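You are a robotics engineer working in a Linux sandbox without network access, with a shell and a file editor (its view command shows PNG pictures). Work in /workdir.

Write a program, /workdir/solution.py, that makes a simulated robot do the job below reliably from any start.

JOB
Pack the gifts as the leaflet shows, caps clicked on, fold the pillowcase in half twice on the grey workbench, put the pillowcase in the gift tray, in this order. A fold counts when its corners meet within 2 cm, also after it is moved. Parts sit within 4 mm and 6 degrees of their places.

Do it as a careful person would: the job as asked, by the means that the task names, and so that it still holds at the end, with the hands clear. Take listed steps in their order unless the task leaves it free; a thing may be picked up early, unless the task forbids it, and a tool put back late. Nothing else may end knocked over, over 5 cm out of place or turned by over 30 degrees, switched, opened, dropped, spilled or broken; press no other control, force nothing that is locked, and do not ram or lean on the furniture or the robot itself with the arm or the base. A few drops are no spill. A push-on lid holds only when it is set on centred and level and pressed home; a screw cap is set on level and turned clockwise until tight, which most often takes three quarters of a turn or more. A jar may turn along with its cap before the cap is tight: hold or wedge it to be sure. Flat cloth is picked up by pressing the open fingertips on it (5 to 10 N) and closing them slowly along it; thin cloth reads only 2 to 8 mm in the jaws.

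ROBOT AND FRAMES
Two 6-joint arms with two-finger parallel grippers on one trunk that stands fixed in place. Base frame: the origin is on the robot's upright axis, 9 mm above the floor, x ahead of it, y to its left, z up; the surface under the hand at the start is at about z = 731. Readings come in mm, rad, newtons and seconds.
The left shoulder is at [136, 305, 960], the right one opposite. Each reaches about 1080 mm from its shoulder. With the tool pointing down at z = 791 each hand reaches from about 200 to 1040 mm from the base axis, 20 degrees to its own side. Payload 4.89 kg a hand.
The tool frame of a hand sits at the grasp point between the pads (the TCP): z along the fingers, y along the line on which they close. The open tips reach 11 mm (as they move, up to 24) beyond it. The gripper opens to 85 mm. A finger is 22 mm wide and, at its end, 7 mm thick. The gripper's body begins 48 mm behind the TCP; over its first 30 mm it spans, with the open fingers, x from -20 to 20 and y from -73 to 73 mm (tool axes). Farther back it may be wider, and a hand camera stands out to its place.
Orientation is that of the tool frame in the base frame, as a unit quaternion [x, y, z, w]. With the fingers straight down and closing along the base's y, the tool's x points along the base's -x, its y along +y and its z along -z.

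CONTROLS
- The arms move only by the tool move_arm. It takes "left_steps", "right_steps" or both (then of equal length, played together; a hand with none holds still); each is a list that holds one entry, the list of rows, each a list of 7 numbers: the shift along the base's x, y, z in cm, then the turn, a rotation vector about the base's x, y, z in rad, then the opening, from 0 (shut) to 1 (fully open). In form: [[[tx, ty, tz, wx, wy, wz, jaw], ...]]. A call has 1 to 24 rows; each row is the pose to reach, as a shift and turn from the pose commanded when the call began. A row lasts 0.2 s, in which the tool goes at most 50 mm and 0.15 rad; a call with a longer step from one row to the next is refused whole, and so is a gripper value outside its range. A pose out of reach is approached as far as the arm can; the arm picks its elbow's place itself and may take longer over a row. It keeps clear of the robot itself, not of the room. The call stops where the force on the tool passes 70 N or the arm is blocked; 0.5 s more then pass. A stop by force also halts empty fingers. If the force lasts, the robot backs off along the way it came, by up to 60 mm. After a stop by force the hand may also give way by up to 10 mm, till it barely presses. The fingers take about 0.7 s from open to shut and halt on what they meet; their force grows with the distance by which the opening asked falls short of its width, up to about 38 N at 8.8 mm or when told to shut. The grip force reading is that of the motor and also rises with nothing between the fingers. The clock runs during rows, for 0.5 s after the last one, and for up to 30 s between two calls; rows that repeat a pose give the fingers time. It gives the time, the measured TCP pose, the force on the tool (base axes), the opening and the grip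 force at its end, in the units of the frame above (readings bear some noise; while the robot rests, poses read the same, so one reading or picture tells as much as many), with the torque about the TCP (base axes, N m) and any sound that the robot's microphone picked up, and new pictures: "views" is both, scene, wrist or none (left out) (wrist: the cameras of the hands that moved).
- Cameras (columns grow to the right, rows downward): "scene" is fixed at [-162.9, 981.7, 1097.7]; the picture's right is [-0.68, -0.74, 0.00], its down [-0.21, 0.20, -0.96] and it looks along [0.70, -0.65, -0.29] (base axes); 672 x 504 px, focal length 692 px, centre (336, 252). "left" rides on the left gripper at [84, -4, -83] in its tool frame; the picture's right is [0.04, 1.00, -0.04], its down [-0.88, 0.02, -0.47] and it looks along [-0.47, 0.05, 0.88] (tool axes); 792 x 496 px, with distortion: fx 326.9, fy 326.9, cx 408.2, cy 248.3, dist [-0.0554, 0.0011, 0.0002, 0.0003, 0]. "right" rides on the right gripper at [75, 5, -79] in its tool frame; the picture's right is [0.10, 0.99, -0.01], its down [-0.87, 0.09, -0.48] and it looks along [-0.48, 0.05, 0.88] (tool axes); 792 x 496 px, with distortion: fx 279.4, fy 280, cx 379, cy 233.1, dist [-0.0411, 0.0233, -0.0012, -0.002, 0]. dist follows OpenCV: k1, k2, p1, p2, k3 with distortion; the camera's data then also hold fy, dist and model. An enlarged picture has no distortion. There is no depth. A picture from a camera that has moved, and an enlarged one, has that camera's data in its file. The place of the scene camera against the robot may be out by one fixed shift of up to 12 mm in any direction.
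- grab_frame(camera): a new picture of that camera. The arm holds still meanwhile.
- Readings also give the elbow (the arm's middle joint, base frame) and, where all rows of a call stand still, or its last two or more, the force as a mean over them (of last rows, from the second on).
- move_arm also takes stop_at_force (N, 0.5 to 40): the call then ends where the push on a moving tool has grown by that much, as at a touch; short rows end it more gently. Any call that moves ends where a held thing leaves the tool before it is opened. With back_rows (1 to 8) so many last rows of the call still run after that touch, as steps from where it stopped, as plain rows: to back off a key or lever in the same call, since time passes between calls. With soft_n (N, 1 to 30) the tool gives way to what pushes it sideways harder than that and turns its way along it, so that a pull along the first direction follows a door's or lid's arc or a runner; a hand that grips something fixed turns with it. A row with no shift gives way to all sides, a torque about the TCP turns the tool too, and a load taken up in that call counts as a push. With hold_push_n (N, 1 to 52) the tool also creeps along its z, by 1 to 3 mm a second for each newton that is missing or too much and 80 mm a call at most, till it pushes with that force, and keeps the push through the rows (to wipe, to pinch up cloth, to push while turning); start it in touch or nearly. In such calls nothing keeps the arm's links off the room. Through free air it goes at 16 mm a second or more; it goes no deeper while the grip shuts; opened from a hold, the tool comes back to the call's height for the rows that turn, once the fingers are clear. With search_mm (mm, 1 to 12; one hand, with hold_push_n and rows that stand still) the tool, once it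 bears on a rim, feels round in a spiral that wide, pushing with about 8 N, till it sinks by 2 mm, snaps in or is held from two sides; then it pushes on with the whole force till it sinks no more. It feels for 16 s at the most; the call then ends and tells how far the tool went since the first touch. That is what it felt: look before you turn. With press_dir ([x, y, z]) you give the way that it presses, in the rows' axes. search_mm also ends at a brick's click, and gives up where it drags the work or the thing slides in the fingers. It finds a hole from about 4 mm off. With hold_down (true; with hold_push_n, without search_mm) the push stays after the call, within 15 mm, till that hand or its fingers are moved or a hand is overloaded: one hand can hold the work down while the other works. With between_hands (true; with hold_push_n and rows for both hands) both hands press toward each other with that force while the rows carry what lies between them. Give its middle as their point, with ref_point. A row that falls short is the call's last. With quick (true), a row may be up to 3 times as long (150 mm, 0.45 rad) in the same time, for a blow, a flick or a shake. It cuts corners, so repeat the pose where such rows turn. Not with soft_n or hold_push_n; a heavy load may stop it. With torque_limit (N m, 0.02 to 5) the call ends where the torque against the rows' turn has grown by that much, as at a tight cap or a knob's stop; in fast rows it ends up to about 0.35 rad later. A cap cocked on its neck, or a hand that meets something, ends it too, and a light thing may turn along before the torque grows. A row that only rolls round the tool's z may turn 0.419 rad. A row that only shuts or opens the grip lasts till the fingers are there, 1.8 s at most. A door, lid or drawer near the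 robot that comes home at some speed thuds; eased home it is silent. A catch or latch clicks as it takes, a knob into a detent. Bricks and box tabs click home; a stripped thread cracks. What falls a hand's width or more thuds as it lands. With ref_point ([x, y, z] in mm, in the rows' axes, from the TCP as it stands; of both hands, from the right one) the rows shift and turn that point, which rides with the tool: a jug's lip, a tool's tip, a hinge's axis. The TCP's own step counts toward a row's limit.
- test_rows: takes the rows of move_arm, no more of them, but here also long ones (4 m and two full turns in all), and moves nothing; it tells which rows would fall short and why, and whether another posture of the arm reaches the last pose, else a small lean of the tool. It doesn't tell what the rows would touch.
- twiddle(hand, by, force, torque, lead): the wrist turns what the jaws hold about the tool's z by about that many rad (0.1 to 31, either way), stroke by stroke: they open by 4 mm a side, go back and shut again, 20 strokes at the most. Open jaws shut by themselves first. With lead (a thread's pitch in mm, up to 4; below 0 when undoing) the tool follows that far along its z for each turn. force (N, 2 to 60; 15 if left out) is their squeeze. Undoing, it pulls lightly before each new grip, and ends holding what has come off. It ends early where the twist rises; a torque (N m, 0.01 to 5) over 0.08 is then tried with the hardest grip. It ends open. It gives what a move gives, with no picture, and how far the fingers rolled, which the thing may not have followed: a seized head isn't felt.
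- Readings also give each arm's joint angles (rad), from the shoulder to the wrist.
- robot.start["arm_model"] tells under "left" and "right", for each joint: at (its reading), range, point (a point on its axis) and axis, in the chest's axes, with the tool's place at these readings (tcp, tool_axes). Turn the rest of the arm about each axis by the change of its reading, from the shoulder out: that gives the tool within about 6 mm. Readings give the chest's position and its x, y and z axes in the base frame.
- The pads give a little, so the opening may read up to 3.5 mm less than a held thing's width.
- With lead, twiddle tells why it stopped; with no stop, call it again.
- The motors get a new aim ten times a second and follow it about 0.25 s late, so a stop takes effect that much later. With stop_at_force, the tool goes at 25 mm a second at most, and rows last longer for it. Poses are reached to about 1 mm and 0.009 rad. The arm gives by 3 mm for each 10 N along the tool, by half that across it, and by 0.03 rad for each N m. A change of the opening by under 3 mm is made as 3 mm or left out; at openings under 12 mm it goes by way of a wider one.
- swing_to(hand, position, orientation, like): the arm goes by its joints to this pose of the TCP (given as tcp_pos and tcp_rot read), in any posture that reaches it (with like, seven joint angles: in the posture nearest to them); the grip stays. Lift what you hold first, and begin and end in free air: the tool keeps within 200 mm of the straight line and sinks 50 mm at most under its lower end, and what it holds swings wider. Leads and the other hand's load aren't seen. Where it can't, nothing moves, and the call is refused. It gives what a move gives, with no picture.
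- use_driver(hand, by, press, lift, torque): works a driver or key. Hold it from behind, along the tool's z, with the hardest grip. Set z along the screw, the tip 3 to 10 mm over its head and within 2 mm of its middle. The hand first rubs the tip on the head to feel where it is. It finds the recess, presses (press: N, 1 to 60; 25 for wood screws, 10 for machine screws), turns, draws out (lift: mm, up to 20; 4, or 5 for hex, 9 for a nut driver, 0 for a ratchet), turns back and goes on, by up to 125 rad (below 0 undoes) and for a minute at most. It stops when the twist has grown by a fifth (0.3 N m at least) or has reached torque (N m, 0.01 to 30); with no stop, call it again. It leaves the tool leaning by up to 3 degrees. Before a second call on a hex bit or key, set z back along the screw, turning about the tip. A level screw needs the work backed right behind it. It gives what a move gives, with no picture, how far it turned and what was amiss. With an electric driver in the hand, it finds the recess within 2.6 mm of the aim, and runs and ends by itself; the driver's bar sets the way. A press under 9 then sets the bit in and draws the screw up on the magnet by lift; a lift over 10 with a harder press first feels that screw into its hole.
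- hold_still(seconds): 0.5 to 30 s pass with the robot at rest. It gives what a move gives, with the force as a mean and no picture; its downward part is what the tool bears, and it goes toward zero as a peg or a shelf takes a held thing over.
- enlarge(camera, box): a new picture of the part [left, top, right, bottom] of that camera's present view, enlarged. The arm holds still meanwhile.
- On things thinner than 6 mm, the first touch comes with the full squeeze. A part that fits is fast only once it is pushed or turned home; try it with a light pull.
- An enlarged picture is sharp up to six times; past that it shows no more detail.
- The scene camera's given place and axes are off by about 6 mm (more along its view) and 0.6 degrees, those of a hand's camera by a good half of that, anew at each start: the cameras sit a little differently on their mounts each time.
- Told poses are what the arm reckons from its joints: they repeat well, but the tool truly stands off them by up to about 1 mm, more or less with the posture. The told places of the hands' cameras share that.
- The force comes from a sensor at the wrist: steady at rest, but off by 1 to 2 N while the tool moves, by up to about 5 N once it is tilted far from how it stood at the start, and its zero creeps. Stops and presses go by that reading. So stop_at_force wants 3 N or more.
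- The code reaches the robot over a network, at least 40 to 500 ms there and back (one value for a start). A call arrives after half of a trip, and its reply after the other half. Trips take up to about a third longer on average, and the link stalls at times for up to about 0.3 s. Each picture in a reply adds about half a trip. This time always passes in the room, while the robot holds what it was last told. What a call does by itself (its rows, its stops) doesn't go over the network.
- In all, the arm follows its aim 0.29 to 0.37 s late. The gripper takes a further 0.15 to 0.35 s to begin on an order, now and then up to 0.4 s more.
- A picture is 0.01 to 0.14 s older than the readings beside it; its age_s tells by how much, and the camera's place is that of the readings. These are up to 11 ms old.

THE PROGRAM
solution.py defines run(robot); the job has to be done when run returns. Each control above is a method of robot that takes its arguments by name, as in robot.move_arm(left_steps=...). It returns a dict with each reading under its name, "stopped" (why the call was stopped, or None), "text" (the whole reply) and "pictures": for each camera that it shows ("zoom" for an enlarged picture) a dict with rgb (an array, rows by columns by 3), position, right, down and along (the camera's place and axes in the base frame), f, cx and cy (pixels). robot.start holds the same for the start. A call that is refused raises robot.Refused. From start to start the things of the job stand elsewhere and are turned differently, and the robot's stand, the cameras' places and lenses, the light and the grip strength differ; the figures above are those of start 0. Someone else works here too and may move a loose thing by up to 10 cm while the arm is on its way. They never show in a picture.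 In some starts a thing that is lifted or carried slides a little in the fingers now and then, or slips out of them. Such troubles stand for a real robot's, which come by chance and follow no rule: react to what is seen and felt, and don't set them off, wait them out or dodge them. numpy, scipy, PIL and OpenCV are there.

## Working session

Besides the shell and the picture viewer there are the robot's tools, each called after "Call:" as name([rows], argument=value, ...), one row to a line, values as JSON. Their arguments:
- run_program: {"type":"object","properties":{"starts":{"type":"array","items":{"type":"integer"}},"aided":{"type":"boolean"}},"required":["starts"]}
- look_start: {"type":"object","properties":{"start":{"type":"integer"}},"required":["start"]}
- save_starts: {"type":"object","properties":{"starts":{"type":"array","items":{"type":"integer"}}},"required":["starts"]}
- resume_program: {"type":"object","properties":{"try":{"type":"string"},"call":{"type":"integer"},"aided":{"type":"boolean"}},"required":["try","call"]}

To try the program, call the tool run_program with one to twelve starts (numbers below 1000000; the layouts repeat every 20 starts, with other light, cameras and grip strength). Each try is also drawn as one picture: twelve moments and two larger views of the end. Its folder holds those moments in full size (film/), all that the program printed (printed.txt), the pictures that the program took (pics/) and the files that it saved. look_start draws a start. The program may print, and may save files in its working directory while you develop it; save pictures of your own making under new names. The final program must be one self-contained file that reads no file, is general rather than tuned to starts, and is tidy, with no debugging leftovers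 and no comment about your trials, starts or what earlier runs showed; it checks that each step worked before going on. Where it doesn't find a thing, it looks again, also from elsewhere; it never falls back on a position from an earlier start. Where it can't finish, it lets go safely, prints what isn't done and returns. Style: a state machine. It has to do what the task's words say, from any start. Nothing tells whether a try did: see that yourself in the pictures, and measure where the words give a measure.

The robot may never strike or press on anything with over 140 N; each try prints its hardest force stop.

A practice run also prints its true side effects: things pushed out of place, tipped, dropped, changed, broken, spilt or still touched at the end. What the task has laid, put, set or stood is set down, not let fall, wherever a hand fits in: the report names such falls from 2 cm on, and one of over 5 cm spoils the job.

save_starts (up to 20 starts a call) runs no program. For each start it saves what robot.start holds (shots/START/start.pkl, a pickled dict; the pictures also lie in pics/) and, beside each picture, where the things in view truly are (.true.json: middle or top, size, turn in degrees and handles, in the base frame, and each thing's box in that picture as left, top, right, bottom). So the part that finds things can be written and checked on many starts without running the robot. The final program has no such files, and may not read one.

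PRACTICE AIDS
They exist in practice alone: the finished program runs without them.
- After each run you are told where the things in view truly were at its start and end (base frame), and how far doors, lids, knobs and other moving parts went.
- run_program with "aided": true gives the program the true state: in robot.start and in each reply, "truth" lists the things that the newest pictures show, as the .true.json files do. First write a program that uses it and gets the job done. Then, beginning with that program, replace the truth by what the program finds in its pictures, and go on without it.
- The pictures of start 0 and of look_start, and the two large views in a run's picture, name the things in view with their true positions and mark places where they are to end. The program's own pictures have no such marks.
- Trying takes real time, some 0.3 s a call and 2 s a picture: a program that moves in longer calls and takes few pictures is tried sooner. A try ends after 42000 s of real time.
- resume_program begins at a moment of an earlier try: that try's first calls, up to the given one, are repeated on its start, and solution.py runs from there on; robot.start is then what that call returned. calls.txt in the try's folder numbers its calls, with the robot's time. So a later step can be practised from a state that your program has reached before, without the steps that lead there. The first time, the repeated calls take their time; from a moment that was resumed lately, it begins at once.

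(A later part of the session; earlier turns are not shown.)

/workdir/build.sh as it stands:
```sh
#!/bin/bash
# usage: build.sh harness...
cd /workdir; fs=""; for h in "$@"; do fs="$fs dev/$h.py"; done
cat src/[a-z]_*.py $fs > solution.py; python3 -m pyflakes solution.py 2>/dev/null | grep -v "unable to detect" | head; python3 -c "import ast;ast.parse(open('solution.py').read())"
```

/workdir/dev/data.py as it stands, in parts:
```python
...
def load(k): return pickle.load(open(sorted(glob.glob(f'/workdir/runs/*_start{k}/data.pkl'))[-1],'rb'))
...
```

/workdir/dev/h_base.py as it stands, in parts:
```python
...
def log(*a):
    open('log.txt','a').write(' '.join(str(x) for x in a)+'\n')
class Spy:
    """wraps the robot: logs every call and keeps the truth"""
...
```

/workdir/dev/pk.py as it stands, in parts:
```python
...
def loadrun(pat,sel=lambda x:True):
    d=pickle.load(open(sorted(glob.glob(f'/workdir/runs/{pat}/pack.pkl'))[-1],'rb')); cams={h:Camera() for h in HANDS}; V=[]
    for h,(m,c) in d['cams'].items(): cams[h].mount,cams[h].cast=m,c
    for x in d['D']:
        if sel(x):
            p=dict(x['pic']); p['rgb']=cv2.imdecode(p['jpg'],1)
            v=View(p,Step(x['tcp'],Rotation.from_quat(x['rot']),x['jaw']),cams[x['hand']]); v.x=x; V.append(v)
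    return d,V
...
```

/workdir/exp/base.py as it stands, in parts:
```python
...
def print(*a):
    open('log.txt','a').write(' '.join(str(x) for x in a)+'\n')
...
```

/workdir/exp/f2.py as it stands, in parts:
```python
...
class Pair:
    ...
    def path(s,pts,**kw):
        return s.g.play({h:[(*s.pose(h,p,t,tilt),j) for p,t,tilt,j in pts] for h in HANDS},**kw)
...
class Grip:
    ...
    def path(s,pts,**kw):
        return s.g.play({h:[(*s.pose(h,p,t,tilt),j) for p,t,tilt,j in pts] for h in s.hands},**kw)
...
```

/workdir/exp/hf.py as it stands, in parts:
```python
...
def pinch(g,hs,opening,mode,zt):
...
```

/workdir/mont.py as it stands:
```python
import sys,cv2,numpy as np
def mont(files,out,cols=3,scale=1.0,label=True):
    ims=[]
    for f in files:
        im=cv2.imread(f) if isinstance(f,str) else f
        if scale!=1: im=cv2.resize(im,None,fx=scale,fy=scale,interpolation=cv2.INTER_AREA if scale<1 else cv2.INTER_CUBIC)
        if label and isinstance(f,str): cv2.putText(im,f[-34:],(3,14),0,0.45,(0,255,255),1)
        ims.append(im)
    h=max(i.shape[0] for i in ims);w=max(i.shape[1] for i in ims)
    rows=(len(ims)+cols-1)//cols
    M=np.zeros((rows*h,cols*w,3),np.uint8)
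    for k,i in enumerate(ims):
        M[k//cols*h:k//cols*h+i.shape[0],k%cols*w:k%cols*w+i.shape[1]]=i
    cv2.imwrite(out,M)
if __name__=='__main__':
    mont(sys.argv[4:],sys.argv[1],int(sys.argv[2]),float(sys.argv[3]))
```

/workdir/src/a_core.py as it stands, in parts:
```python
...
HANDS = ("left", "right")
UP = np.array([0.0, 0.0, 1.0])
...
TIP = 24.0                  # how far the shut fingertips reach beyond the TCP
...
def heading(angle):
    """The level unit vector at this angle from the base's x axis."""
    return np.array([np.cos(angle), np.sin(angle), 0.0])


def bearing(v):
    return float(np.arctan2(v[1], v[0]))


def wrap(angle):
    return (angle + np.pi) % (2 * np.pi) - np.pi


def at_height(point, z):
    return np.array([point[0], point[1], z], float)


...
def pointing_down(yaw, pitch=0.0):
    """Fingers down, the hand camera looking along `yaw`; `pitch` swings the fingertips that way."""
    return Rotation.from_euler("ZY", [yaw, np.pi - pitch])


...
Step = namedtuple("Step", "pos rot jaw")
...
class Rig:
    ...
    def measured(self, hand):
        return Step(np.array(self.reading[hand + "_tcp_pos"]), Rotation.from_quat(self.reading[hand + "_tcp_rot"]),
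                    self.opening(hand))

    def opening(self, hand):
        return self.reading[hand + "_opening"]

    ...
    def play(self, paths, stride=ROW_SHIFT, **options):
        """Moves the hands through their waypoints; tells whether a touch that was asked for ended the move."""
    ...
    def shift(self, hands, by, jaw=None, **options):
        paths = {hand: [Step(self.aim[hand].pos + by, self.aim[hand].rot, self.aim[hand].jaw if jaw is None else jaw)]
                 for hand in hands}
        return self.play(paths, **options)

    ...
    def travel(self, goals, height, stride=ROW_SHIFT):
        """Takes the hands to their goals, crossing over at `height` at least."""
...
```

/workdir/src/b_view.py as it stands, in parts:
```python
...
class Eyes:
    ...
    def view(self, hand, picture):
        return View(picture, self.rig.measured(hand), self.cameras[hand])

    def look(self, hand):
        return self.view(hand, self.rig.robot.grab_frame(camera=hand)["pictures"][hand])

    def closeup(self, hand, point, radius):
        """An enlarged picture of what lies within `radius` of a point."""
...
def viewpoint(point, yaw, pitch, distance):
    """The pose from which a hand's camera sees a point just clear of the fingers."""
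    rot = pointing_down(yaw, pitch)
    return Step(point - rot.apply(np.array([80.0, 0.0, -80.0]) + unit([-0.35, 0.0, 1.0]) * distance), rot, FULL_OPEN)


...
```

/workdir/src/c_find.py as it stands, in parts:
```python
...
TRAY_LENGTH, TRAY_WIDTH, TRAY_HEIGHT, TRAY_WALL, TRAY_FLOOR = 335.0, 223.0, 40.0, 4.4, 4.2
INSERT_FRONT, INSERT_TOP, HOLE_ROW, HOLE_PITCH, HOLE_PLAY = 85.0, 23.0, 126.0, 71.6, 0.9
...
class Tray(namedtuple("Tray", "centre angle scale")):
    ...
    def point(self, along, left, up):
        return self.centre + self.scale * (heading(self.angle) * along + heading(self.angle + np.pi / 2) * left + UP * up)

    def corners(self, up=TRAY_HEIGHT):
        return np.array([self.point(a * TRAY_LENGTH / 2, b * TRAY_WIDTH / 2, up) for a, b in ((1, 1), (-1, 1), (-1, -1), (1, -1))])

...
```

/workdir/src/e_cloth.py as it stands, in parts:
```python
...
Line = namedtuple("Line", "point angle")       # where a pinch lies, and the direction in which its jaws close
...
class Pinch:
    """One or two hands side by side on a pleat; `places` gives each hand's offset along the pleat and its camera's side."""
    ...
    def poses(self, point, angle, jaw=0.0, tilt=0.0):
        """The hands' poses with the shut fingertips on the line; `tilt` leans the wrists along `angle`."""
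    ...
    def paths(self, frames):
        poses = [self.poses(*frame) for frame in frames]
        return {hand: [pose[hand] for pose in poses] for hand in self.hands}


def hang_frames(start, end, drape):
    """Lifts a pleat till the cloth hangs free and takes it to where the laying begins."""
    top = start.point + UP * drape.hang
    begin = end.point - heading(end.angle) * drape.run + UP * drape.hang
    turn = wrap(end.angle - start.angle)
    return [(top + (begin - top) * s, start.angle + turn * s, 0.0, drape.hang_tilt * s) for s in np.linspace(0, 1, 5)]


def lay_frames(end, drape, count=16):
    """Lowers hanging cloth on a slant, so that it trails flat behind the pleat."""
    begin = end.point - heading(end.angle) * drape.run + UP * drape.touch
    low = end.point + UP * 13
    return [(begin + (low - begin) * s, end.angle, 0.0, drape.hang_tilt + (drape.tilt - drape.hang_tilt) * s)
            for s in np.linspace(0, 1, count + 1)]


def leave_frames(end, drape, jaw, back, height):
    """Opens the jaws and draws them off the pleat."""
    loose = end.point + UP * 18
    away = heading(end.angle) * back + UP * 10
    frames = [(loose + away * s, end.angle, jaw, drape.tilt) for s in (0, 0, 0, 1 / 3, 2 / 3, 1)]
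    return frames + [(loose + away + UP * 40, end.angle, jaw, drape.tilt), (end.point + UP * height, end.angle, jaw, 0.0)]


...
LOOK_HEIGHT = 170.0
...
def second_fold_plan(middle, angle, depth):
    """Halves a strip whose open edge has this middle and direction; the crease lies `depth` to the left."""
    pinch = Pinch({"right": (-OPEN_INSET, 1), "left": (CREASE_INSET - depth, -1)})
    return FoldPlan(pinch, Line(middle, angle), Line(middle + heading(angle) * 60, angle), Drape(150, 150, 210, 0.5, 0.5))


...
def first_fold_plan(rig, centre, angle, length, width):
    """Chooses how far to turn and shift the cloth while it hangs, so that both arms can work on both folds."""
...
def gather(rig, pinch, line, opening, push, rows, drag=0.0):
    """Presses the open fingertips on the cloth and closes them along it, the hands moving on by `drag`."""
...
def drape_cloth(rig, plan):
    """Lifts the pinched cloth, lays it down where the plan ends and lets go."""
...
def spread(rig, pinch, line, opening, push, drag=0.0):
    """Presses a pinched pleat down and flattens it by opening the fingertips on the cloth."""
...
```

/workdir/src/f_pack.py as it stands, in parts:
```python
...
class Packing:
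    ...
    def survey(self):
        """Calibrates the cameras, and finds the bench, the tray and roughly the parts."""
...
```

```bash
cd /workdir && cat exp/c2.py exp/c3.py exp/c4.py exp/c9.py | cut -c1-220; for r in 003 004 005; do grep -v "^ *\[" runs/${r}_start*/printed.txt | cut -c1-200 | head -20; done; python3 -c "
import json;d=json.load(open('shots/0/pics/000_scene.true.json'))
for t in (d if isinstance(d,list) else d.get('things',d)):
    if 'pillowcase' in str(t): print(t)"
```

```text
def pinch(g,h,opening):
    p,r=g.aim[h]
    g.play({h:[(p,r,opening)]*4+[(p,r,j) for j in np.linspace(opening,0,5)[1:]]},hold_push_n=7); g.log('pinch',[h])
def run(robot):
    g=Rig(robot)
    C=np.array(g.truth['pillowcase']['own_corners']); zt=g.truth['grey workbench_top']['top'][2]
    nl,nr,fr,fl=C
    ex=unit((fl+fr-nl-nr)*[1,1,0]); ey=np.cross(Z,ex); yaw=np.arctan2(ex[1],ex[0])
    op=30
    pl=nl+ex*18-ey*22; pr=nr+ex*10+ey*22
    pl[2]=pr[2]=zt+29
    P={'left':pl,'right':pr}; Y={'left':yaw-np.pi/2,'right':yaw+np.pi/2}
    g.play({h:g.line(h,P[h]+[0,0,100],down(Y[h]),op) for h in HANDS}); g.log('above')
    g.play({h:g.line(h,P[h]) for h in HANDS}); g.log('near')
    for h in HANDS: pinch(g,h,op)
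    g.play({h:g.line(h,g.aim[h][0]+Z*30-ex*80,step=15) for h in HANDS},views='wrist'); g.log('drag')
    g.scene_zoom(C.mean(0)+[-50,0,50],300); cloth_report(g)
    nl,nr,fr,fl=np.array(g.truth['pillowcase']['own_corners'])
    S={h:g.aim[h] for h in HANDS}
    E={'left':fl-ex*18-ey*22,'right':fr-ex*18+ey*22}
    def path(h,ts):
        p0,r0=S[h]; p0=p0-Z*23; e=E[h].copy(); e[2]=zt+12
        out=[]
        for t in ts:
            r=R.from_rotvec(ey*0.6*t)*r0
            out.append((p0+(e-p0)*(1-np.cos(np.pi*t))/2+Z*110*np.sin(np.pi*t)-r.apply([0,0,23]),r,0))
        return out
    T=np.linspace(0,1,25)[1:]
    for a in range(0,24,12):
        g.play({h:path(h,T[a:a+12]) for h in HANDS},views='wrist' if a else None); g.log('arc')
        g.scene_zoom(C.mean(0)+[0,0,50],300); cloth_report(g)
    g.play({h:g.line(h,g.aim[h][0]+Z*5,jaw=24) for h in HANDS}); g.log('open')
    g.play({h:g.line(h,g.aim[h][0]+Z*15+ex*30,step=10) for h in HANDS})
    g.play({h:g.line(h,g.aim[h][0]+[-50,0,120],down(Y[h])) for h in HANDS},views='wrist'); g.log('up')
    g.scene_zoom(C.mean(0)+[0,0,50],300); cloth_report(g)
def pinch(g,h,opening,n=3):
    p,r=g.aim[h]
    g.play({h:[(p,r,opening)]*5+[(p,r,j) for j in np.linspace(opening,0,n+1)[1:]]},hold_push_n=7); g.log('pinch',[h])
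def run(robot):
    g=Rig(robot)
    op,tilt,zend,side={4:(20,0.8,12,18),3:(14,0.6,12,18),19:(24,0.8,25,14)}[which(g)]
    C=np.array(g.truth['pillowcase']['own_corners']); zt=g.truth['grey workbench_top']['top'][2]
    nl,nr,fr,fl=C
    ex=unit((fl+fr-nl-nr)*[1,1,0]); ey=np.cross(Z,ex); yaw=np.arctan2(ex[1],ex[0])
    ins=op/2+6
    pl=nl+ex*ins-ey*side; pr=nr+ex*ins+ey*side
    pl[2]=pr[2]=zt+29
    P={'left':pl,'right':pr}; Y={'left':yaw-np.pi/2,'right':yaw+np.pi/2}
    g.play({h:g.line(h,P[h]+[0,0,100],down(Y[h]),op) for h in HANDS})
    g.play({h:g.line(h,P[h]) for h in HANDS})
    for h in HANDS: pinch(g,h,op,2)
    g.play({h:g.line(h,g.aim[h][0]+Z*20-ex*60,step=15) for h in HANDS}); g.log('drag')
    g.scene_zoom(C.mean(0)+[-50,0,50],300); cloth_report(g)
    nl,nr,fr,fl=np.array(g.truth['pillowcase']['own_corners'])
    S={h:g.aim[h] for h in HANDS}
    E={'left':fl-ex*(op+6)-ey*side,'right':fr-ex*(op+6)+ey*side}
    def path(h,ts):
        p0,r0=S[h]; p0=p0-Z*23; e=E[h].copy(); e[2]=zt+zend
        out=[]
        for t in ts:
            r=R.from_rotvec(ey*tilt*t)*r0
            out.append((p0+(e-p0)*(1-np.cos(np.pi*t))/2+Z*90*np.sin(np.pi*t)-r.apply([0,0,23]),r,0))
        return out
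    T=np.linspace(0,1,21)[1:]
    g.play({h:path(h,T) for h in HANDS}); g.log('arc')
    g.scene_zoom(C.mean(0)+[40,0,20],220); cloth_report(g)
    g.play({h:g.line(h,g.aim[h][0]+Z*8,jaw=24) for h in HANDS}); g.log('open')
    g.scene_zoom(C.mean(0)+[40,0,20],220); cloth_report(g)
    g.play({h:g.line(h,g.aim[h][0]+Z*5+ex*35,step=10) for h in HANDS})
    g.play({h:g.line(h,g.aim[h][0]+[-50,0,150],down(Y[h])) for h in HANDS}); g.log('up')
    g.scene_zoom(C.mean(0)+[40,0,20],220); cloth_report(g)
def pinch(g,h,opening,n=4,f=7):
    p,r=g.aim[h]
    g.play({h:[(p,r,opening)]*4+[(p,r,j) for j in np.linspace(opening,0,n+1)[1:]]},hold_push_n=f); g.log('pinch',[h])
    g.go(h,g.aim[h][0]+Z*4)
def run(robot):
    g=Rig(robot)
    op,ins,side,ang,tilt,zend={4:(34,22,18,90,0.3,12),3:(40,25,18,90,0.3,12),10:(50,30,18,90,0.0,12),8:(34,19,22,90,0.0,12),2:(36,27,27,45,0.3,12),12:(36,9,26,0,0.5,25)}[which(g)]
    C=np.array(g.truth['pillowcase']['own_corners']); zt=g.truth['grey workbench_top']['top'][2]
    nl,nr,fr,fl=C
    ex=unit((fl+fr-nl-nr)*[1,1,0]); ey=np.cross(Z,ex); yaw=np.arctan2(ex[1],ex[0])
    pl=nl+ex*ins-ey*side; pr=nr+ex*ins+ey*side
    pl[2]=pr[2]=zt+29
    P={'left':pl,'right':pr}; Y={'left':yaw-np.radians(ang),'right':yaw+np.radians(ang)}
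    if ang==45: Y={'left':yaw+np.radians(ang),'right':yaw-np.radians(ang)}
    t0=-0.5 if ang==0 else 0
    g.play({h:g.line(h,P[h]+[0,0,100],R.from_rotvec(ey*t0)*down(Y[h]),op) for h in HANDS})
    g.play({h:g.line(h,P[h]) for h in HANDS})
    for h in HANDS: pinch(g,h,op,4)
    inw={'left':-ey,'right':ey}; k=8 if ang<90 else 0
    g.play({h:g.line(h,g.aim[h][0]+Z*15-ex*60+inw[h]*k,step=15) for h in HANDS}); g.log('drag')
    g.scene_zoom(C.mean(0)+[-50,0,50],300); cloth_report(g)
    nl,nr,fr,fl=np.array(g.truth['pillowcase']['own_corners'])
    S={h:g.aim[h] for h in HANDS}
    back=ins+op/2*np.sin(np.radians(ang))-8
    E={'left':fl-ex*back-ey*(side+k),'right':fr-ex*back+ey*(side+k)}
    def path(h,ts):
        p0,r0=S[h]; p0=p0+r0.apply([0,0,23]); e=E[h].copy(); e[2]=zt+zend
        out=[]
        for t in ts:
            r=R.from_rotvec(ey*(tilt-t0)*t)*r0
            out.append((p0+(e-p0)*(1-np.cos(np.pi*t))/2+Z*90*np.sin(np.pi*t)-r.apply([0,0,23]),r,0))
        return out
    T=np.linspace(0,1,21)[1:]
    g.play({h:path(h,T) for h in HANDS}); g.log('arc')
    g.scene_zoom(C.mean(0)+[40,0,20],220); cloth_report(g)
    g.play({h:g.line(h,g.aim[h][0]+Z*3,jaw=36) for h in HANDS})
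    g.scene_zoom(C.mean(0)+[40,0,20],220); cloth_report(g)
    g.play({h:g.line(h,g.aim[h][0]+ex*60,step=10) for h in HANDS})
    g.play({h:g.line(h,g.aim[h][0]+[-30,0,150],down(Y[h])) for h in HANDS})
    g.scene_zoom(C.mean(0)+[40,0,20],220); cloth_report(g)
def run(robot):
    g=Rig(robot); k=variant(robot)
    kind,w,F,rel,b=[('swing',50,10,'drop',170),('swing',50,10,'unpinch',170),('swing',70,10,'drop',170),('swing',70,10,'unpinch',170),('swing',44,14,'unpinch',155),('swing',60,14,'back',180),
                ('conv',50,10,0.0,170),('conv',44,14,0.0,170),('conv',70,10,0.0,170),('conv',50,10,0.5,170),('conv',60,14,0.5,155),('conv',50,14,0.0,180)][k]
    print('VAR',k,kind,w,F,rel,b)
    o,zt=fold1(g,-70)
    A,B,d=strip(g,zt); a=14; L=302
    if kind=='conv': A,B=B,A
    t=unit(A-B); P=Pair(g,t,b-a); e=w/2+10
    p=A+d*(a+b)/2-t*e
    P.go(p+Z*220,t); P.go(p+Z*100,t,jaw=w); P.go(p+Z*8,t)
    pinch(g,HANDS,w,(F,2),zt)
    P.go(p+Z*40,t,step=15); g.log('lift'); rep(g,'lift',A,t)
    Lh=L-e-w/2; m=p+t*e
    if kind=='swing':
        top=m-t*40+Z*(Lh+12); O=A-t*40; m=m-t*40
        P.path([(q,t,0,0) for q in seg(p+Z*40,m-t*120+Z*(Lh+12),25)+seg(m-t*120+Z*(Lh+12),top,15)]); rep(g,'hang',O,t,O+Z*130,230)
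        mid=m-t*(L/2-5)+Z*(Lh-L/2); end=m-t*(e+w/2)+Z*25
        P.path([(q,t,0,0) for q in seg(top,m+Z*(Lh+2),10)+seg(m+Z*(Lh+2),mid,15)]); rep(g,'half',O,t,O-t*70)
        P.path([(q,t,0,0) for q in seg(mid,end,12)]); g.log('laid'); rep(g,'laid',O,t,O-t*70)
        if rel=='drop':
            P.path([(end+t*w/2*s,t,0,w*s) for s in (.33,.66,1,1)]); fin=end+t*w/2
        elif rel=='back':
            P.path([(q,t,0,0) for q in seg(end,end-t*8-Z*14,4)]); end=end-t*8-Z*14
            P.path([(end+t*(w/2+8)*s,t,0,w*s) for s in (.33,.66,1,1)]); fin=end+t*(w/2+8)
        else:
            P.path([(q,t,0,0) for q in seg(end,end-t*8-Z*19,4)]); end=end-t*8-Z*19; g.log('down')
            P.path([(end+t*(w/2+8)*s-Z*(24-tip(w*s)),t,0,w*s) for s in (.25,.5,.75,1,1)]); fin=end+t*(w/2+8); g.log('open')
        P.go(fin+Z*150,t); rep(g,'done',O,t,O-t*70)
    else:
        O=B; m2=m-t*L   # target edge
        end=m2+t*(e+w/2)+Z*25; c=(p+end)/2; c[2]=zt; rad=np.linalg.norm((p-end)[:2])/2
        pts=[c+t*rad*np.cos(x)+Z*(25+(Lh-L/2-25)*np.sin(x)) for x in np.linspace(0.3,np.pi,20)]
        P.path([(q,t,-rel*i/19,0) for i,q in enumerate(pts)]); g.log('laid'); rep(g,'laid',O,-t,O+t*70)
        P.path([(end-Z*8,t,-rel,j) for j in (0,36,36)]); rep(g,'open',O,-t,O+t*70)
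        fin=end-Z*8-t*(w+30)
        P.go(fin,t,-rel,step=10); rep(g,'swept',O,-t,O+t*70)
        P.go(fin+Z*150,t); rep(g,'done',O,-t,O+t*70)
3.25 times; it has an f, cx and cy of its own {'position': array([-162.9,  981.7, 1097.7]), 'right': array([-0.6772, -0.7358,  0.    ]), 'down': array([-0.2145,  0.1974, -0.9566]), 'along': array([ 0.
2.23 times; it has an f, cx and cy of its own {'position': array([ 333.9,  490.1, 1125.4]), 'right': array([-0.0397,  0.9987,  0.0335]), 'down': array([0.8808, 0.0192, 0.473 ]), 'along': array([ 0.471
time_s: 3.5
left_tcp_pos: [417.4, 493.4, 1042.7]
left_tcp_rot: [0.0, 1.0, -0.001, 0.0]
left_contact_force: [0.1, 0.2, 0.1]
left_wrist_torque: [-0.04, 0.0, 0.0]
left_opening: 85.0
left_gripper_force: 0.0
left_joint angles: [-0.579, -0.349, 0.0, 2.11, 1.761, 1.569, -0.579]
left_elbow: [-58.2, 335.0, 1359.0]
right_tcp_pos: [573.2, 92.3, 1003.8]
right_tcp_rot: [0.002, 0.939, 0.001, 0.343]
right_contact_force: [0.9, -0.6, -0.4]
right_wrist_torque: [0.04, 0.04, 0.05]
right_opening: 85.0
right_gripper_force: 0.1
right_joint angles: [0.745, 0.463, 0.0, 1.655, 2.67, 2.021, 0.62]
right_elbow: [194.9, -286.0, 1340.0]
right joints allow a turn about the tool's z of: [2.443, -3.665]
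{'name': 'pillowcase', 'centre': [563.0, 46.0, 768.0], 'corners': [[691.0, -84.0, 836.0], [680.0, 173.0, 834.0], [383.0, 197.0, 739.0], [391.0, -105.0, 739.0]], 'top_z': 861.0, 'own_corners': [[383.0,
{'name': 'pillowcase', 'centre': [473.0, 45.0, 771.0], 'corners': [[540.0, -106.0, 757.0], [545.0, 189.0, 751.0], [383.0, 197.0, 739.0], [390.0, -105.0, 739.0]], 'top_z': 866.0, 'own_corners': [[383.0
{'name': 'pillowcase', 'centre': [442.0, 45.0, 742.0], 'corners': [[539.0, -105.0, 745.0], [533.0, 190.0, 739.0], [362.0, 193.0, 741.0], [359.0, -85.0, 743.0]], 'top_z': 764.0, 'own_corners': [[383.0,
{'name': 'pillowcase', 'centre': [442.0, 45.0, 741.0], 'corners': [[538.0, -105.0, 745.0], [533.0, 190.0, 739.0], [362.0, 193.0, 739.0], [371.0, -100.0, 742.0]], 'top_z': 757.0, 'own_corners': [[383.0
CLOTH  [[307, 195, 766], [325, -91, 728], [720, -34, 740], [666, 262, 739]] hull [[720, -34], [666, 262], [298, 185], [325, -91]] top 771.0 open 0.99 d03 366 d12 399 d01 289 d23 301 d02 473 d13 491
CLOTH  [[476, 227, 865], [323, 29, 737], [711, -36, 740], [665, 262, 739]] hull [[711, -36], [665, 262], [437, 219], [323, 29]] top 873.0 open 0.75 d03 230 d12 393 d01 281 d23 302 d02 374 d13 414
CLOTH  [[645, 258, 746], [466, 33, 741], [711, -36, 740], [666, 262, 739]] hull [[711, -36], [666, 262], [491, 229], [520, -14]] top 775.0 open 0.56 d03 22 d12 255 d01 288 d23 301 d02 301 d13 304
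CLOTH  [[652, 250, 765], [466, 32, 742], [711, -36, 740], [665, 262, 739]] hull [[711, -36], [665, 262], [489, 232], [520, -14]] top 770.0 open 0.57 d03 31 d12 254 d01 287 d23 302 d02 293 d13 304
{'name': 'pillowcase', 'centre': [688.0, 191.0, 731.0], 'corners': [[914.0, 90.0, 733.0], [846.0, 383.0, 732.0], [452.0, 298.0, 732.0], [520.0, 4.0, 732.0]], 'top_z': 733.0, 'own_corners': [[452.0, 298.0, 732.0], [520.0, 4.0, 732.0], [914.0, 90.0, 733.0], [846.0, 383.0, 732.0]], 'lies_open': 1.0, 'box': [188, 225, 472, 311]}
```

```bash
cd /workdir && for r in 020 021; do for d in runs/${r}_start*; do grep -h CL $d/log.txt | grep -vE "plan|size|jaws" | sed -E 's/^CL //; s/\(-?[0-9]+ -?[0-9]+ -?[0-9]+\) //g; s/d03.*max/max/' | tr '\n' '|' | cut -c1-330; echo; done; done; for d in runs/022_start*; do grep -h CL $d/log.txt | grep -E "^CL (\(|f2|tent|laid)" | sed -E 's/^CL //; s/\(-?[0-9]+ -?[0-9]+ -?[0-9]+\) //g; s/d03.*max/max/' | tr '\n' '|' | cut -c1-330; echo; done; python3 -c "import mujoco" 2>&1; pip list 2>/dev/null | wc -l
```

```text
f1 top 16 open 0.53 max 308|f2 top 29 open 0.27 max 13|settle 0.0 top 34 open 0.23 max 34|tray top 39 open 0.22 max 33|

f1 top 12 open 0.53 max 303|f2 top 20 open 0.29 max 52|settle 0.0 top 38 open 0.22 max 32|tray top 41 open 0.22 max 35|

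f1 top 16 open 0.53 max 308|f2 top 29 open 0.27 max 13|settle 0.0 top 45 open 0.23 max 34|tray top 51 open 0.24 max 36|

f1 top 16 open 0.53 max 306|f2 top 34 open 0.26 max 15|settle 0.0 top 42 open 0.23 max 29|tray top 46 open 0.21 max 43|

f1 top 14 open 0.53 max 302|f2 top 19 open 0.28 max 26|settle 0.0 top 44 open 0.27 max 61|tray top 57 open 0.29 max 243|

f1 top 15 open 0.53 max 303|f2 top 37 open 0.27 max 22|settle 0.0 top 30 open 0.27 max 25|tray top 33 open 0.26 max 17|

('lump', -0.5, 80, 70)|f1 top 16 open 0.53 max 307|f2 [[4.3, 3.9]] top 30 open 0.27 max 23|hang 4.7 top 160 open 0.1 max 38|laid top 63 open 0.15 max 39|laid top 38 open 0.2 max 31|

('corner', 0, 32, 85)|f1 top 16 open 0.54 max 308|f2 [[4.8, 4.4]] top 23 open 0.28 max 30|pinch 7.6 top 46 open 0.22 max 19|hang 7.6 top 40 open 0.11 max 19|laid top 50 open 0.19 max 21|laid top 52 open 0.17 max 18|

('corner', 0, 45, 70)|f1 top 17 open 0.54 max 306|f2 [[3.8, 3.2]] top 28 open 0.28 max 29|pinch 6.1 top 38 open 0.22 max 33|hang 6.1 top 26 open 0.12 max 38|laid top 53 open 0.19 max 57|laid top 53 open 0.17 max 59|

('corner', 1, 45, 60)|f1 top 16 open 0.54 max 307|f2 [[5.3, 3.9]] top 22 open 0.27 max 21|pinch 2.3 top 31 open 0.24 max 20|hang 2.3 top 22 open 0.13 max 234|laid top 42 open 0.27 max 125|laid top 47 open 0.14 max 126|

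('edge', 1, 55, 60)|f1 top 15 open 0.54 max 309|f2 [[4.9, 3.6]] top 28 open 0.26 max 15|pinch 11.2 top 36 open 0.22 max 20|hang 11.2 top 19 open 0.12 max 221|laid top 46 open 0.23 max 82|laid top 51 open 0.19 max 123|

('edge', 0, 50, 70)|f1 top 17 open 0.54 max 306|f2 [[5.1, 4.7]] top 28 open 0.27 max 11|pinch 10.1 top 38 open 0.22 max 13|hang 7.4 top 25 open 0.14 max 20|laid top 40 open 0.24 max 10|laid top 49 open 0.22 max 28|

('lump', -0.5, 65, 55)|f1 top 16 open 0.53 max 308|f2 [[4.8, 8.0]] top 37 open 0.26 max 14|hang 3.2 top 156 open 0.12 max 81|laid top 65 open 0.19 max 84|laid top 52 open 0.19 max 79|

('lump', -0.5, 80, 70)|f1 top 17 open 0.54 max 310|f2 [[5.2, 4.0]] top 28 open 0.27 max 25|hang 10.0 top 160 open 0.12 max 66|laid top 35 open 0.25 max 30|laid top 42 open 0.24 max 35|

('lump', 0, 80, 70)|f1 top 17 open 0.54 max 308|f2 [[9.9, 4.4], [4.1, 6.5]] top 31 open 0.27 max 29|hang 4.4 top 167 open 0.1 max 22|laid top 41 open 0.25 max 20|laid top 42 open 0.24 max 20|

('lump', -0.25, 80, 70)|f1 top 16 open 0.54 max 307|f2 [[4.7, 5.1]] top 26 open 0.26 max 15|hang 4.3 top 169 open 0.09 max 23|laid top 36 open 0.24 max 20|laid top 39 open 0.24 max 15|

('lump', 0, 80, 70)|f1 top 16 open 0.54 max 308|f2 [[5.6, 5.6]] top 28 open 0.26 max 33|hang 11.2 top 157 open 0.11 max 55|laid top 31 open 0.23 max 34|laid top 36 open 0.22 max 31|

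('side', 1, 45, 60)|f1 top 16 open 0.53 max 308|f2 [[4.4, 4.4]] top 32 open 0.26 max 13|pinch 6.5 top 35 open 0.21 max 14|hang 5.4 top 26 open 0.11 max 15|laid top 45 open 0.17 max 32|laid top 44 open 0.15 max 36|

(10, 6, 35, 175, (90, 70, 1))|f2 top 36 open 0.14 max 18|tent 3.9 top 130 open 0.13 max 73|laid top 41 open 0.18 max 32|laid top 49 open 0.15 max 73|

(10, 4, 50, 190, (80, 60, 1))|f2 top 42 open 0.19 max 37|

(14, 4, 22, 150, (80, 78, 1))|f2 top 39 open 0.26 max 18|tent 5.1 top 143 open 0.11 max 40|laid top 37 open 0.2 max 59|laid top 44 open 0.19 max 86|

(6, 2, 35, 175, (50, 78, 0))|f2 top 39 open 0.19 max 15|tent 6.9 top 134 open 0.12 max 20|laid top 54 open 0.15 max 11|laid top 49 open 0.15 max 90|

(10, 4, 50, 190, (100, 85, 1))|f2 top 39 open 0.29 max 132|tent 4.0 top 143 open 0.18 max 139|laid top 46 open 0.21 max 143|laid top 47 open 0.3 max 194|

(14, 4, 35, 175, (70, 85, 1))|f2 top 43 open 0.21 max 48|tent 12.0 top 139 open 0.1 max 69|laid top 50 open 0.16 max 80|laid top -650 open 0.16 max 134|

(6, 6, 35, 175, (90, 85, 1))|f2 top 32 open 0.27 max 19|tent 10.0 top 145 open 0.12 max 33|laid top 43 open 0.21 max 51|laid top 51 open 0.18 max 76|

(10, 2, 35, 175, (70, 70, 1))|f2 top 31 open 0.27 max 17|tent 5.4 top 147 open 0.15 max 43|laid top 43 open 0.24 max 48|laid top 50 open 0.2 max 110|

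(6, 4, 22, 150, (70, 70, 0))|f2 top 33 open 0.26 max 30|tent 8.2 top 143 open 0.11 max 47|laid top 43 open 0.18 max 109|laid top 38 open 0.19 max 106|

(10, 4, 22, 150, (90, 85, 0))|f2 top 55 open 0.16 max 26|tent 0.0 top 47 open 0.16 max 20|laid top 46 open 0.16 max 19|laid top -469 open 0.19 max 192|

(10, 4, 35, 175, (50, 85, 1))|f2 top 31 open 0.27 max 29|tent 7.8 top 151 open 0.13 max 44|laid top 41 open 0.25 max 51|laid top 46 open 0.2 max 64|

(14, 4, 35, 175, (50, 70, 1))|f2 top 35 open 0.26 max 28|tent 6.5 top 148 open 0.13 max 29|laid top 49 open 0.21 max 51|laid top 39 open 0.2 max 47|

0
```

```bash
cd /workdir && python3 -c "
import cv2,numpy as np
from mont import mont
I=[]
for s in (0,9,16,1028,17,1068,18,1088):
    im=cv2.imread(f'runs/023_start{s}/pics/021_right.png'); I.append(cv2.putText(cv2.resize(im[140:380,200:560],None,fx=1.35,fy=1.35,interpolation=cv2.INTER_CUBIC),str(s),(5,20),0,.7,(0,255,255),2))
mont(I,'v/a.jpg',4)"
```

```text
(no output)
```

View /workdir/v/a.jpg

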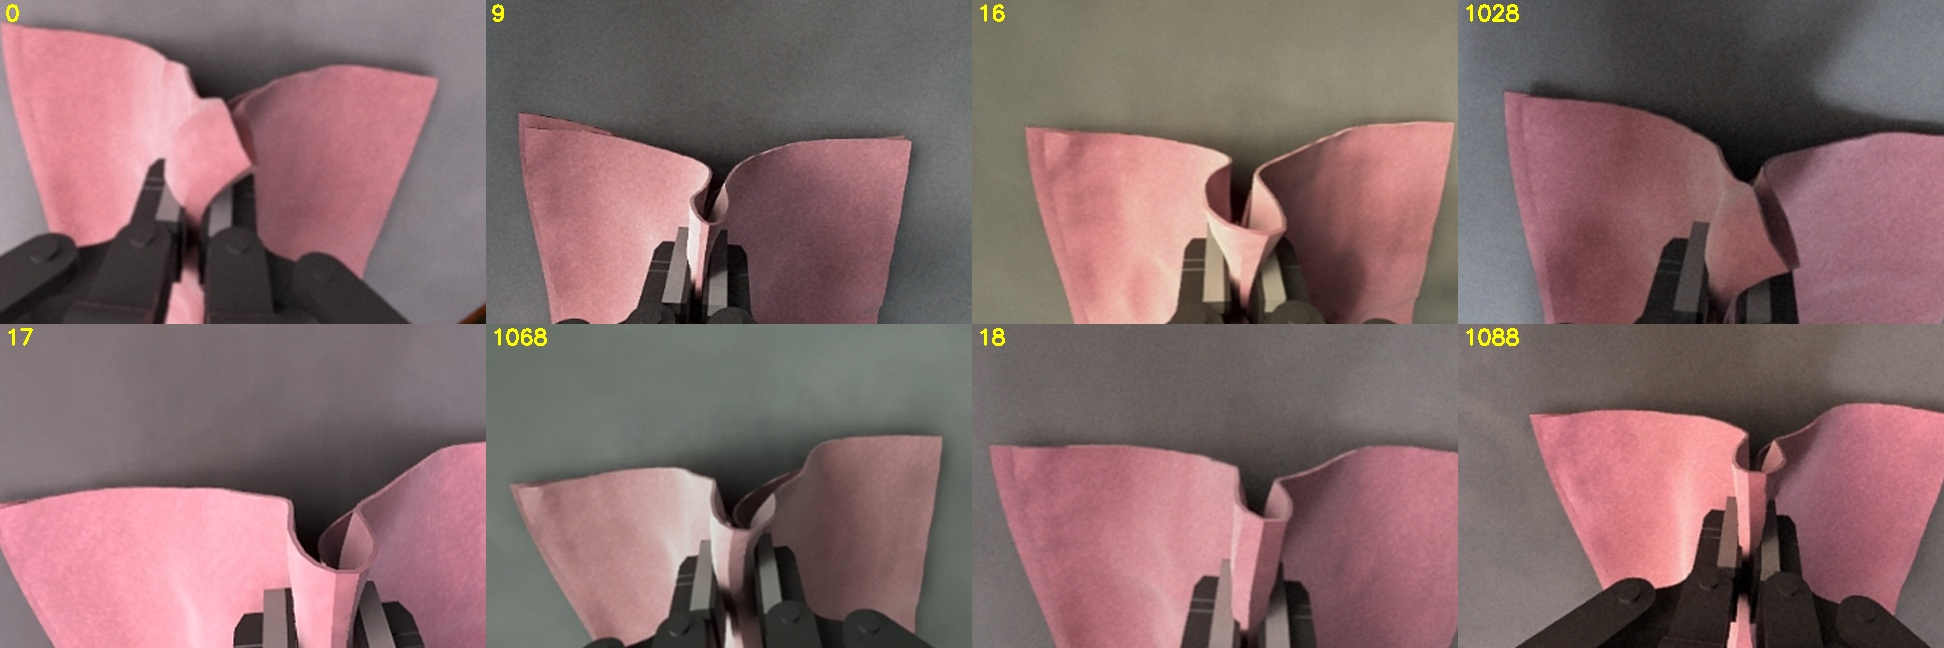

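```bash
cd /workdir && cat > dev/h_lab.py <<'EOF'

import pickle,traceback,os
def ticket():
    for k in range(99):
        try: os.mkdir('/tmp/ticket/%d'%k); return k
        except FileExistsError: pass
class Lab(Packing):
    def __init__(s,robot):
        s.spy=Spy(robot); super().__init__(s.spy); s.D=[]; s.tag='survey'; view=s.eyes.view
        def keep(hand,p):
            m=s.rig.measured(hand); q=dict(p); q['jpg']=cv2.imencode('.jpg',q.pop('rgb'),[1,97,cv2.IMWRITE_JPEG_SAMPLING_FACTOR,cv2.IMWRITE_JPEG_SAMPLING_FACTOR_444])[1]
            s.D.append(dict(tag=s.tag,n=s.spy.n,hand=hand,pic=q,tcp=m.pos,rot=m.rot.as_quat(),jaw=m.jaw,truth=dict(s.spy.truth),zoom=p.get('dist') is None,tray=s.tray and tuple(s.tray),t=getattr(s,'t',None)))
            return view(hand,p)
        s.eyes.view=keep
    def spot_parts(s,*a): pass
    def save(s): pickle.dump(dict(D=s.D,truth=s.spy.truth,cams={h:(c.mount,c.cast) for h,c in s.eyes.cameras.items()}),open('pack.pkl','wb'))
    def shot(s,tag,hands=HANDS):
        s.tag=tag; return [s.eyes.look(h) for h in hands]
    def uv(s):
        C=s.spy.corners(); return (C-C[3])@np.array([-heading(s.t),heading(s.t+np.pi/2),UP]).T
    def gap(s):
        C=s.spy.corners(); return np.linalg.norm(C[:,None]-C[None],axis=2).max()
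    def rep(s,tag):
        T=s.spy.truth['pillowcase']; Q=s.uv()
        log('CL',tag,' '.join('%d,%d'%(round(q[0]),round(q[1])) for q in Q[:3]),'z%d'%round(np.ptp(Q[:,2])),'h%d'%round(T['top_z']-s.zt),'a%d'%round(100*T['lies_open']),'G%d'%round(s.gap()))
    def fold1(s,pics=True):
        spy,rig=s.spy,s.rig
        s.zt=zt=spy.truth['grey workbench_top']['top'][2]; C=spy.corners(); c=at_height(C.mean(0),zt); s.a=bearing(C[2]+C[3]-C[0]-C[1])
        plan,m=first_fold_plan(rig,c,s.a,403,302)
        rig.travel({h:Step(np.array([380.0,540.0 if h=='left' else -540.0,zt+300]),pointing_down(0),85) for h in HANDS},zt+250)
        if pics: rig.travel(plan.pinch.poses(c+UP*220,plan.start.angle,85),zt+250); s.shot('flat')
        rig.travel(plan.pinch.poses(c+UP*100,plan.start.angle,48),zt+100)
        if pics: s.shot('flatlow')
        gather(rig,plan.pinch,plan.start,48,8,1); drape_cloth(rig,plan); s.shot('strip0',['right'])
    def strip_line(s,off):
        C=s.spy.corners(); A,B=(C[0]+C[3])/2,(C[1]+C[2])/2
        if A[0]>B[0]: A,B=B,A
        s.t=bearing(A-B); return at_height((A+B)/2,s.zt)+heading(s.t)*off,s.t
    def fold2(s,off,F=14,n=4,a0=23,b0=152,w=75,pics=True):
        rig,zt=s.rig,s.zt; mid,t=s.strip_line(off)
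        plan=second_fold_plan(mid,t,206.5); P=Pinch({'right':(-a0,1),'left':(-b0,-1)}); plan=plan._replace(pinch=P)
        if pics: rig.travel(P.poses(mid+UP*170,t,85),zt+100); s.shot('strip')
        rig.travel(P.poses(mid+UP*100,t,w),zt+100)
        gather(rig,P,plan.start,w,F,n)
        rig.play(P.paths([(mid+UP*55,t)]),stride=15); s.shot('pleat',HANDS if pics else ['right'])
        C=s.spy.corners()-mid; v=heading(t+np.pi/2); L=(C[0]+C[3]-C[1]-C[2])@v/2; D=C.sum(0)@heading(t)/2
        log('CL pleat L%.0f D%.0f j%.0f/%.0f'%(L,D,*[rig.opening(h) for h in P.hands]))
        rig.play(P.paths(hang_frames(plan.start,plan.end,plan.drape)),stride=25)
        rig.play(P.paths(lay_frames(plan.end,plan.drape)),stride=25)
        rig.play(P.paths(leave_frames(plan.end,plan.drape,28,25,LOOK_HEIGHT)))
        s.shot('folded0',['right'])
        rig.travel({'left':Step(np.array([380,540,zt+300.]),pointing_down(0),85)},zt+200)
    def see(s,tag,yaw=None,pitch=.35,dist=230):
        c=s.spy.corners().mean(0); s.tag=tag
        s.rig.travel({'right':viewpoint(c,s.t+np.pi/2 if yaw is None else yaw,pitch,dist)},s.zt+60)
        s.eyes.closeup('right',c,45); s.rep(tag)
    def touch(s,p,yaw,by,F,back=0):
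        rig=s.rig; st=Step(p+UP*(TIP+8),pointing_down(yaw),0.)
        rig.travel({'right':st},p[2]+TIP+50); n=max(2,int(np.linalg.norm(by)/4))
        rig.play({'right':[st]*4+[st._replace(pos=st.pos+by*k/n) for k in range(1,n+1)]},hold_push_n=F)
        rig.shift(['right'],UP*40,stride=15)
    def correct(s,prim,level,yaw):
        Q=s.uv()[:,:2]; C=s.spy.corners(); ax=np.array([-heading(s.t),heading(s.t+np.pi/2)]); o=at_height(C[3],level)
        k=int(np.ptp(Q[:,1])>np.ptp(Q[:,0])); half=(7,11)[k]; i=Q[:,k].argmax()
        if prim=='fence':
            p=np.zeros(2); p[k]=Q[i,k]+half+5; p[1-k]=Q[i,1-k]-(8,4)[k]
            s.touch(o+p@ax,yaw,-ax[k]*(5+np.ptp(Q[:,k])),4)
        else:
            p=np.zeros(2); p[k]=max(Q[i,k]-8,Q[i,k]-np.ptp(Q[:,k])/2)+half; p[1-k]=Q[i,1-k]-(6,3)[k]
            s.touch(o+p@ax,yaw,(Q[Q[:,k].argmin()]-Q[i])@ax*.8,4)
        return prim+'uv'[k]
EOF
cat > dev/h_k1.py <<'EOF'
def run(robot):
    s=Lab(robot); rig=s.rig; i=ticket()
    off,prim=[(-4,'fence'),(-3,'drag'),(-1,'fence'),(0,'drag'),(1,'fence'),(2,'drag'),(-5,'fence'),(-6,'drag'),(1,'drag'),(-3,'fence')][i]
    w,ca,e,pin=[(75,30,15,1),(75,30,15,0),(85,30,15,1),(85,30,15,0),(75,30,15,1)][i%5]
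    log('CL',off,prim,w,pin)
    try:
        s.survey(); s.fold1(); s.fold2(off); t=s.t; zt=s.zt
        s.see('f2')
        for k in range(3):
            if s.gap()<11: break
            s.see(s.correct(prim,zt,t+np.pi/2))
        C=at_height(s.spy.corners().mean(0),zt)
        P=Pinch({'right':(-ca,-1)}); L=Line(C+heading(t)*(e+w/2),t)
        rig.travel(P.poses(L.point+UP*100,t,w),zt+120); s.shot('precarry',['right'])
        gather(rig,P,L,w,14,3,-pin*w/2); L=Line(L.point-heading(t)*pin*w/2,t); J=[rig.opening('right')]
        while J[-1]>9.3 and len(J)<4:
            rig.play({'right':[rig.aim['right']]*5},hold_push_n=10); st=rig.aim['right']
            rig.play({'right':[st._replace(jaw=30)]*4+[st._replace(jaw=0)]*2},hold_push_n=10); rig.shift(['right'],UP*10); J.append(rig.opening('right'))
        s.shot('pinch',['right']); s.rep('pinch%s'%J)
        tr=s.tray; f=heading(tr.angle); o=tr.point(INSERT_FRONT,0,TRAY_FLOOR)
        E=Line(o-f*22+heading(tr.angle+np.pi/2)*(72-e),tr.angle-np.pi/2)
        beg=E.point-f*150+UP*200; turn=wrap(E.angle-t); top=L.point+UP*200+heading(t-np.pi/2)*60
        rig.play(P.paths([(top+(beg-top)*k,t+turn*k) for k in np.linspace(0,1,5)]),stride=25); s.t=E.angle
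        rig.play(P.paths([(beg+(E.point+UP*10-beg)*k,E.angle) for k in np.linspace(0,1,16)]))
        s.shot('down',['right']); s.rep('down%.1f'%rig.opening('right'))
        spread(rig,P,E,85,8,42); s.shot('spread',['right'])
        rig.shift(['right'],UP*110); s.see('tray',tr.angle,.35,260)
        for k in range(2):
            if s.gap()<11: break
            s.see(s.correct(prim,o[2],tr.angle),tr.angle,.35,260)
        rig.travel({'right':viewpoint(o-f*120,tr.angle,.3,330)},zt+150); s.shot('end',['right'])
    except Exception: log('CL EXC',traceback.format_exc()[-300:])
    finally: s.save()
EOF
cat > cl.sh <<'EOF'
#!/bin/bash
cd /workdir; for d in runs/$1_start*; do echo "${d##*start}: $(grep -h '^CL' $d/log.txt | sed 's/^CL //' | tr '\n' '|')"; done
EOF
chmod +x cl.sh; sed -i 's#^cd /workdir; fs=""#cd /workdir; rm -rf /tmp/ticket; mkdir -p /tmp/ticket; chmod 777 /tmp/ticket; fs=""#' build.sh; ./build.sh h_base h_lab h_k1; python3 - <<'EOF'
import sys; sys.path.insert(0,'/workdir/dev')
from pk import *
P=Pinch({'right':(-30,-1)}); t=np.pi+.4
print(P.poses(np.zeros(3),t)['right'].rot.apply([1,0,0]), pointing_down(t+np.pi/2).apply([1,0,0]), heading(t+np.pi/2))
EOF
```

```text
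[-0.4  0.9 -0. ] [-0.4  0.9 -0. ] [ 0.4 -0.9  0. ]
```

```bash
cd /workdir && sed -i "s#        s.see('f2')#        s.see('out',t-np.pi/2); s.see('diag',t-np.pi/4,.5); s.see('f2')#" dev/h_k1.py && sed -i "s#s.eyes.closeup('right',c,45); s.rep(tag)#s.eyes.closeup('right',c,45); tag in('out','diag') or s.rep(tag)#" dev/h_lab.py && ./build.sh h_base h_lab h_k1
```

```text
(no output)
```

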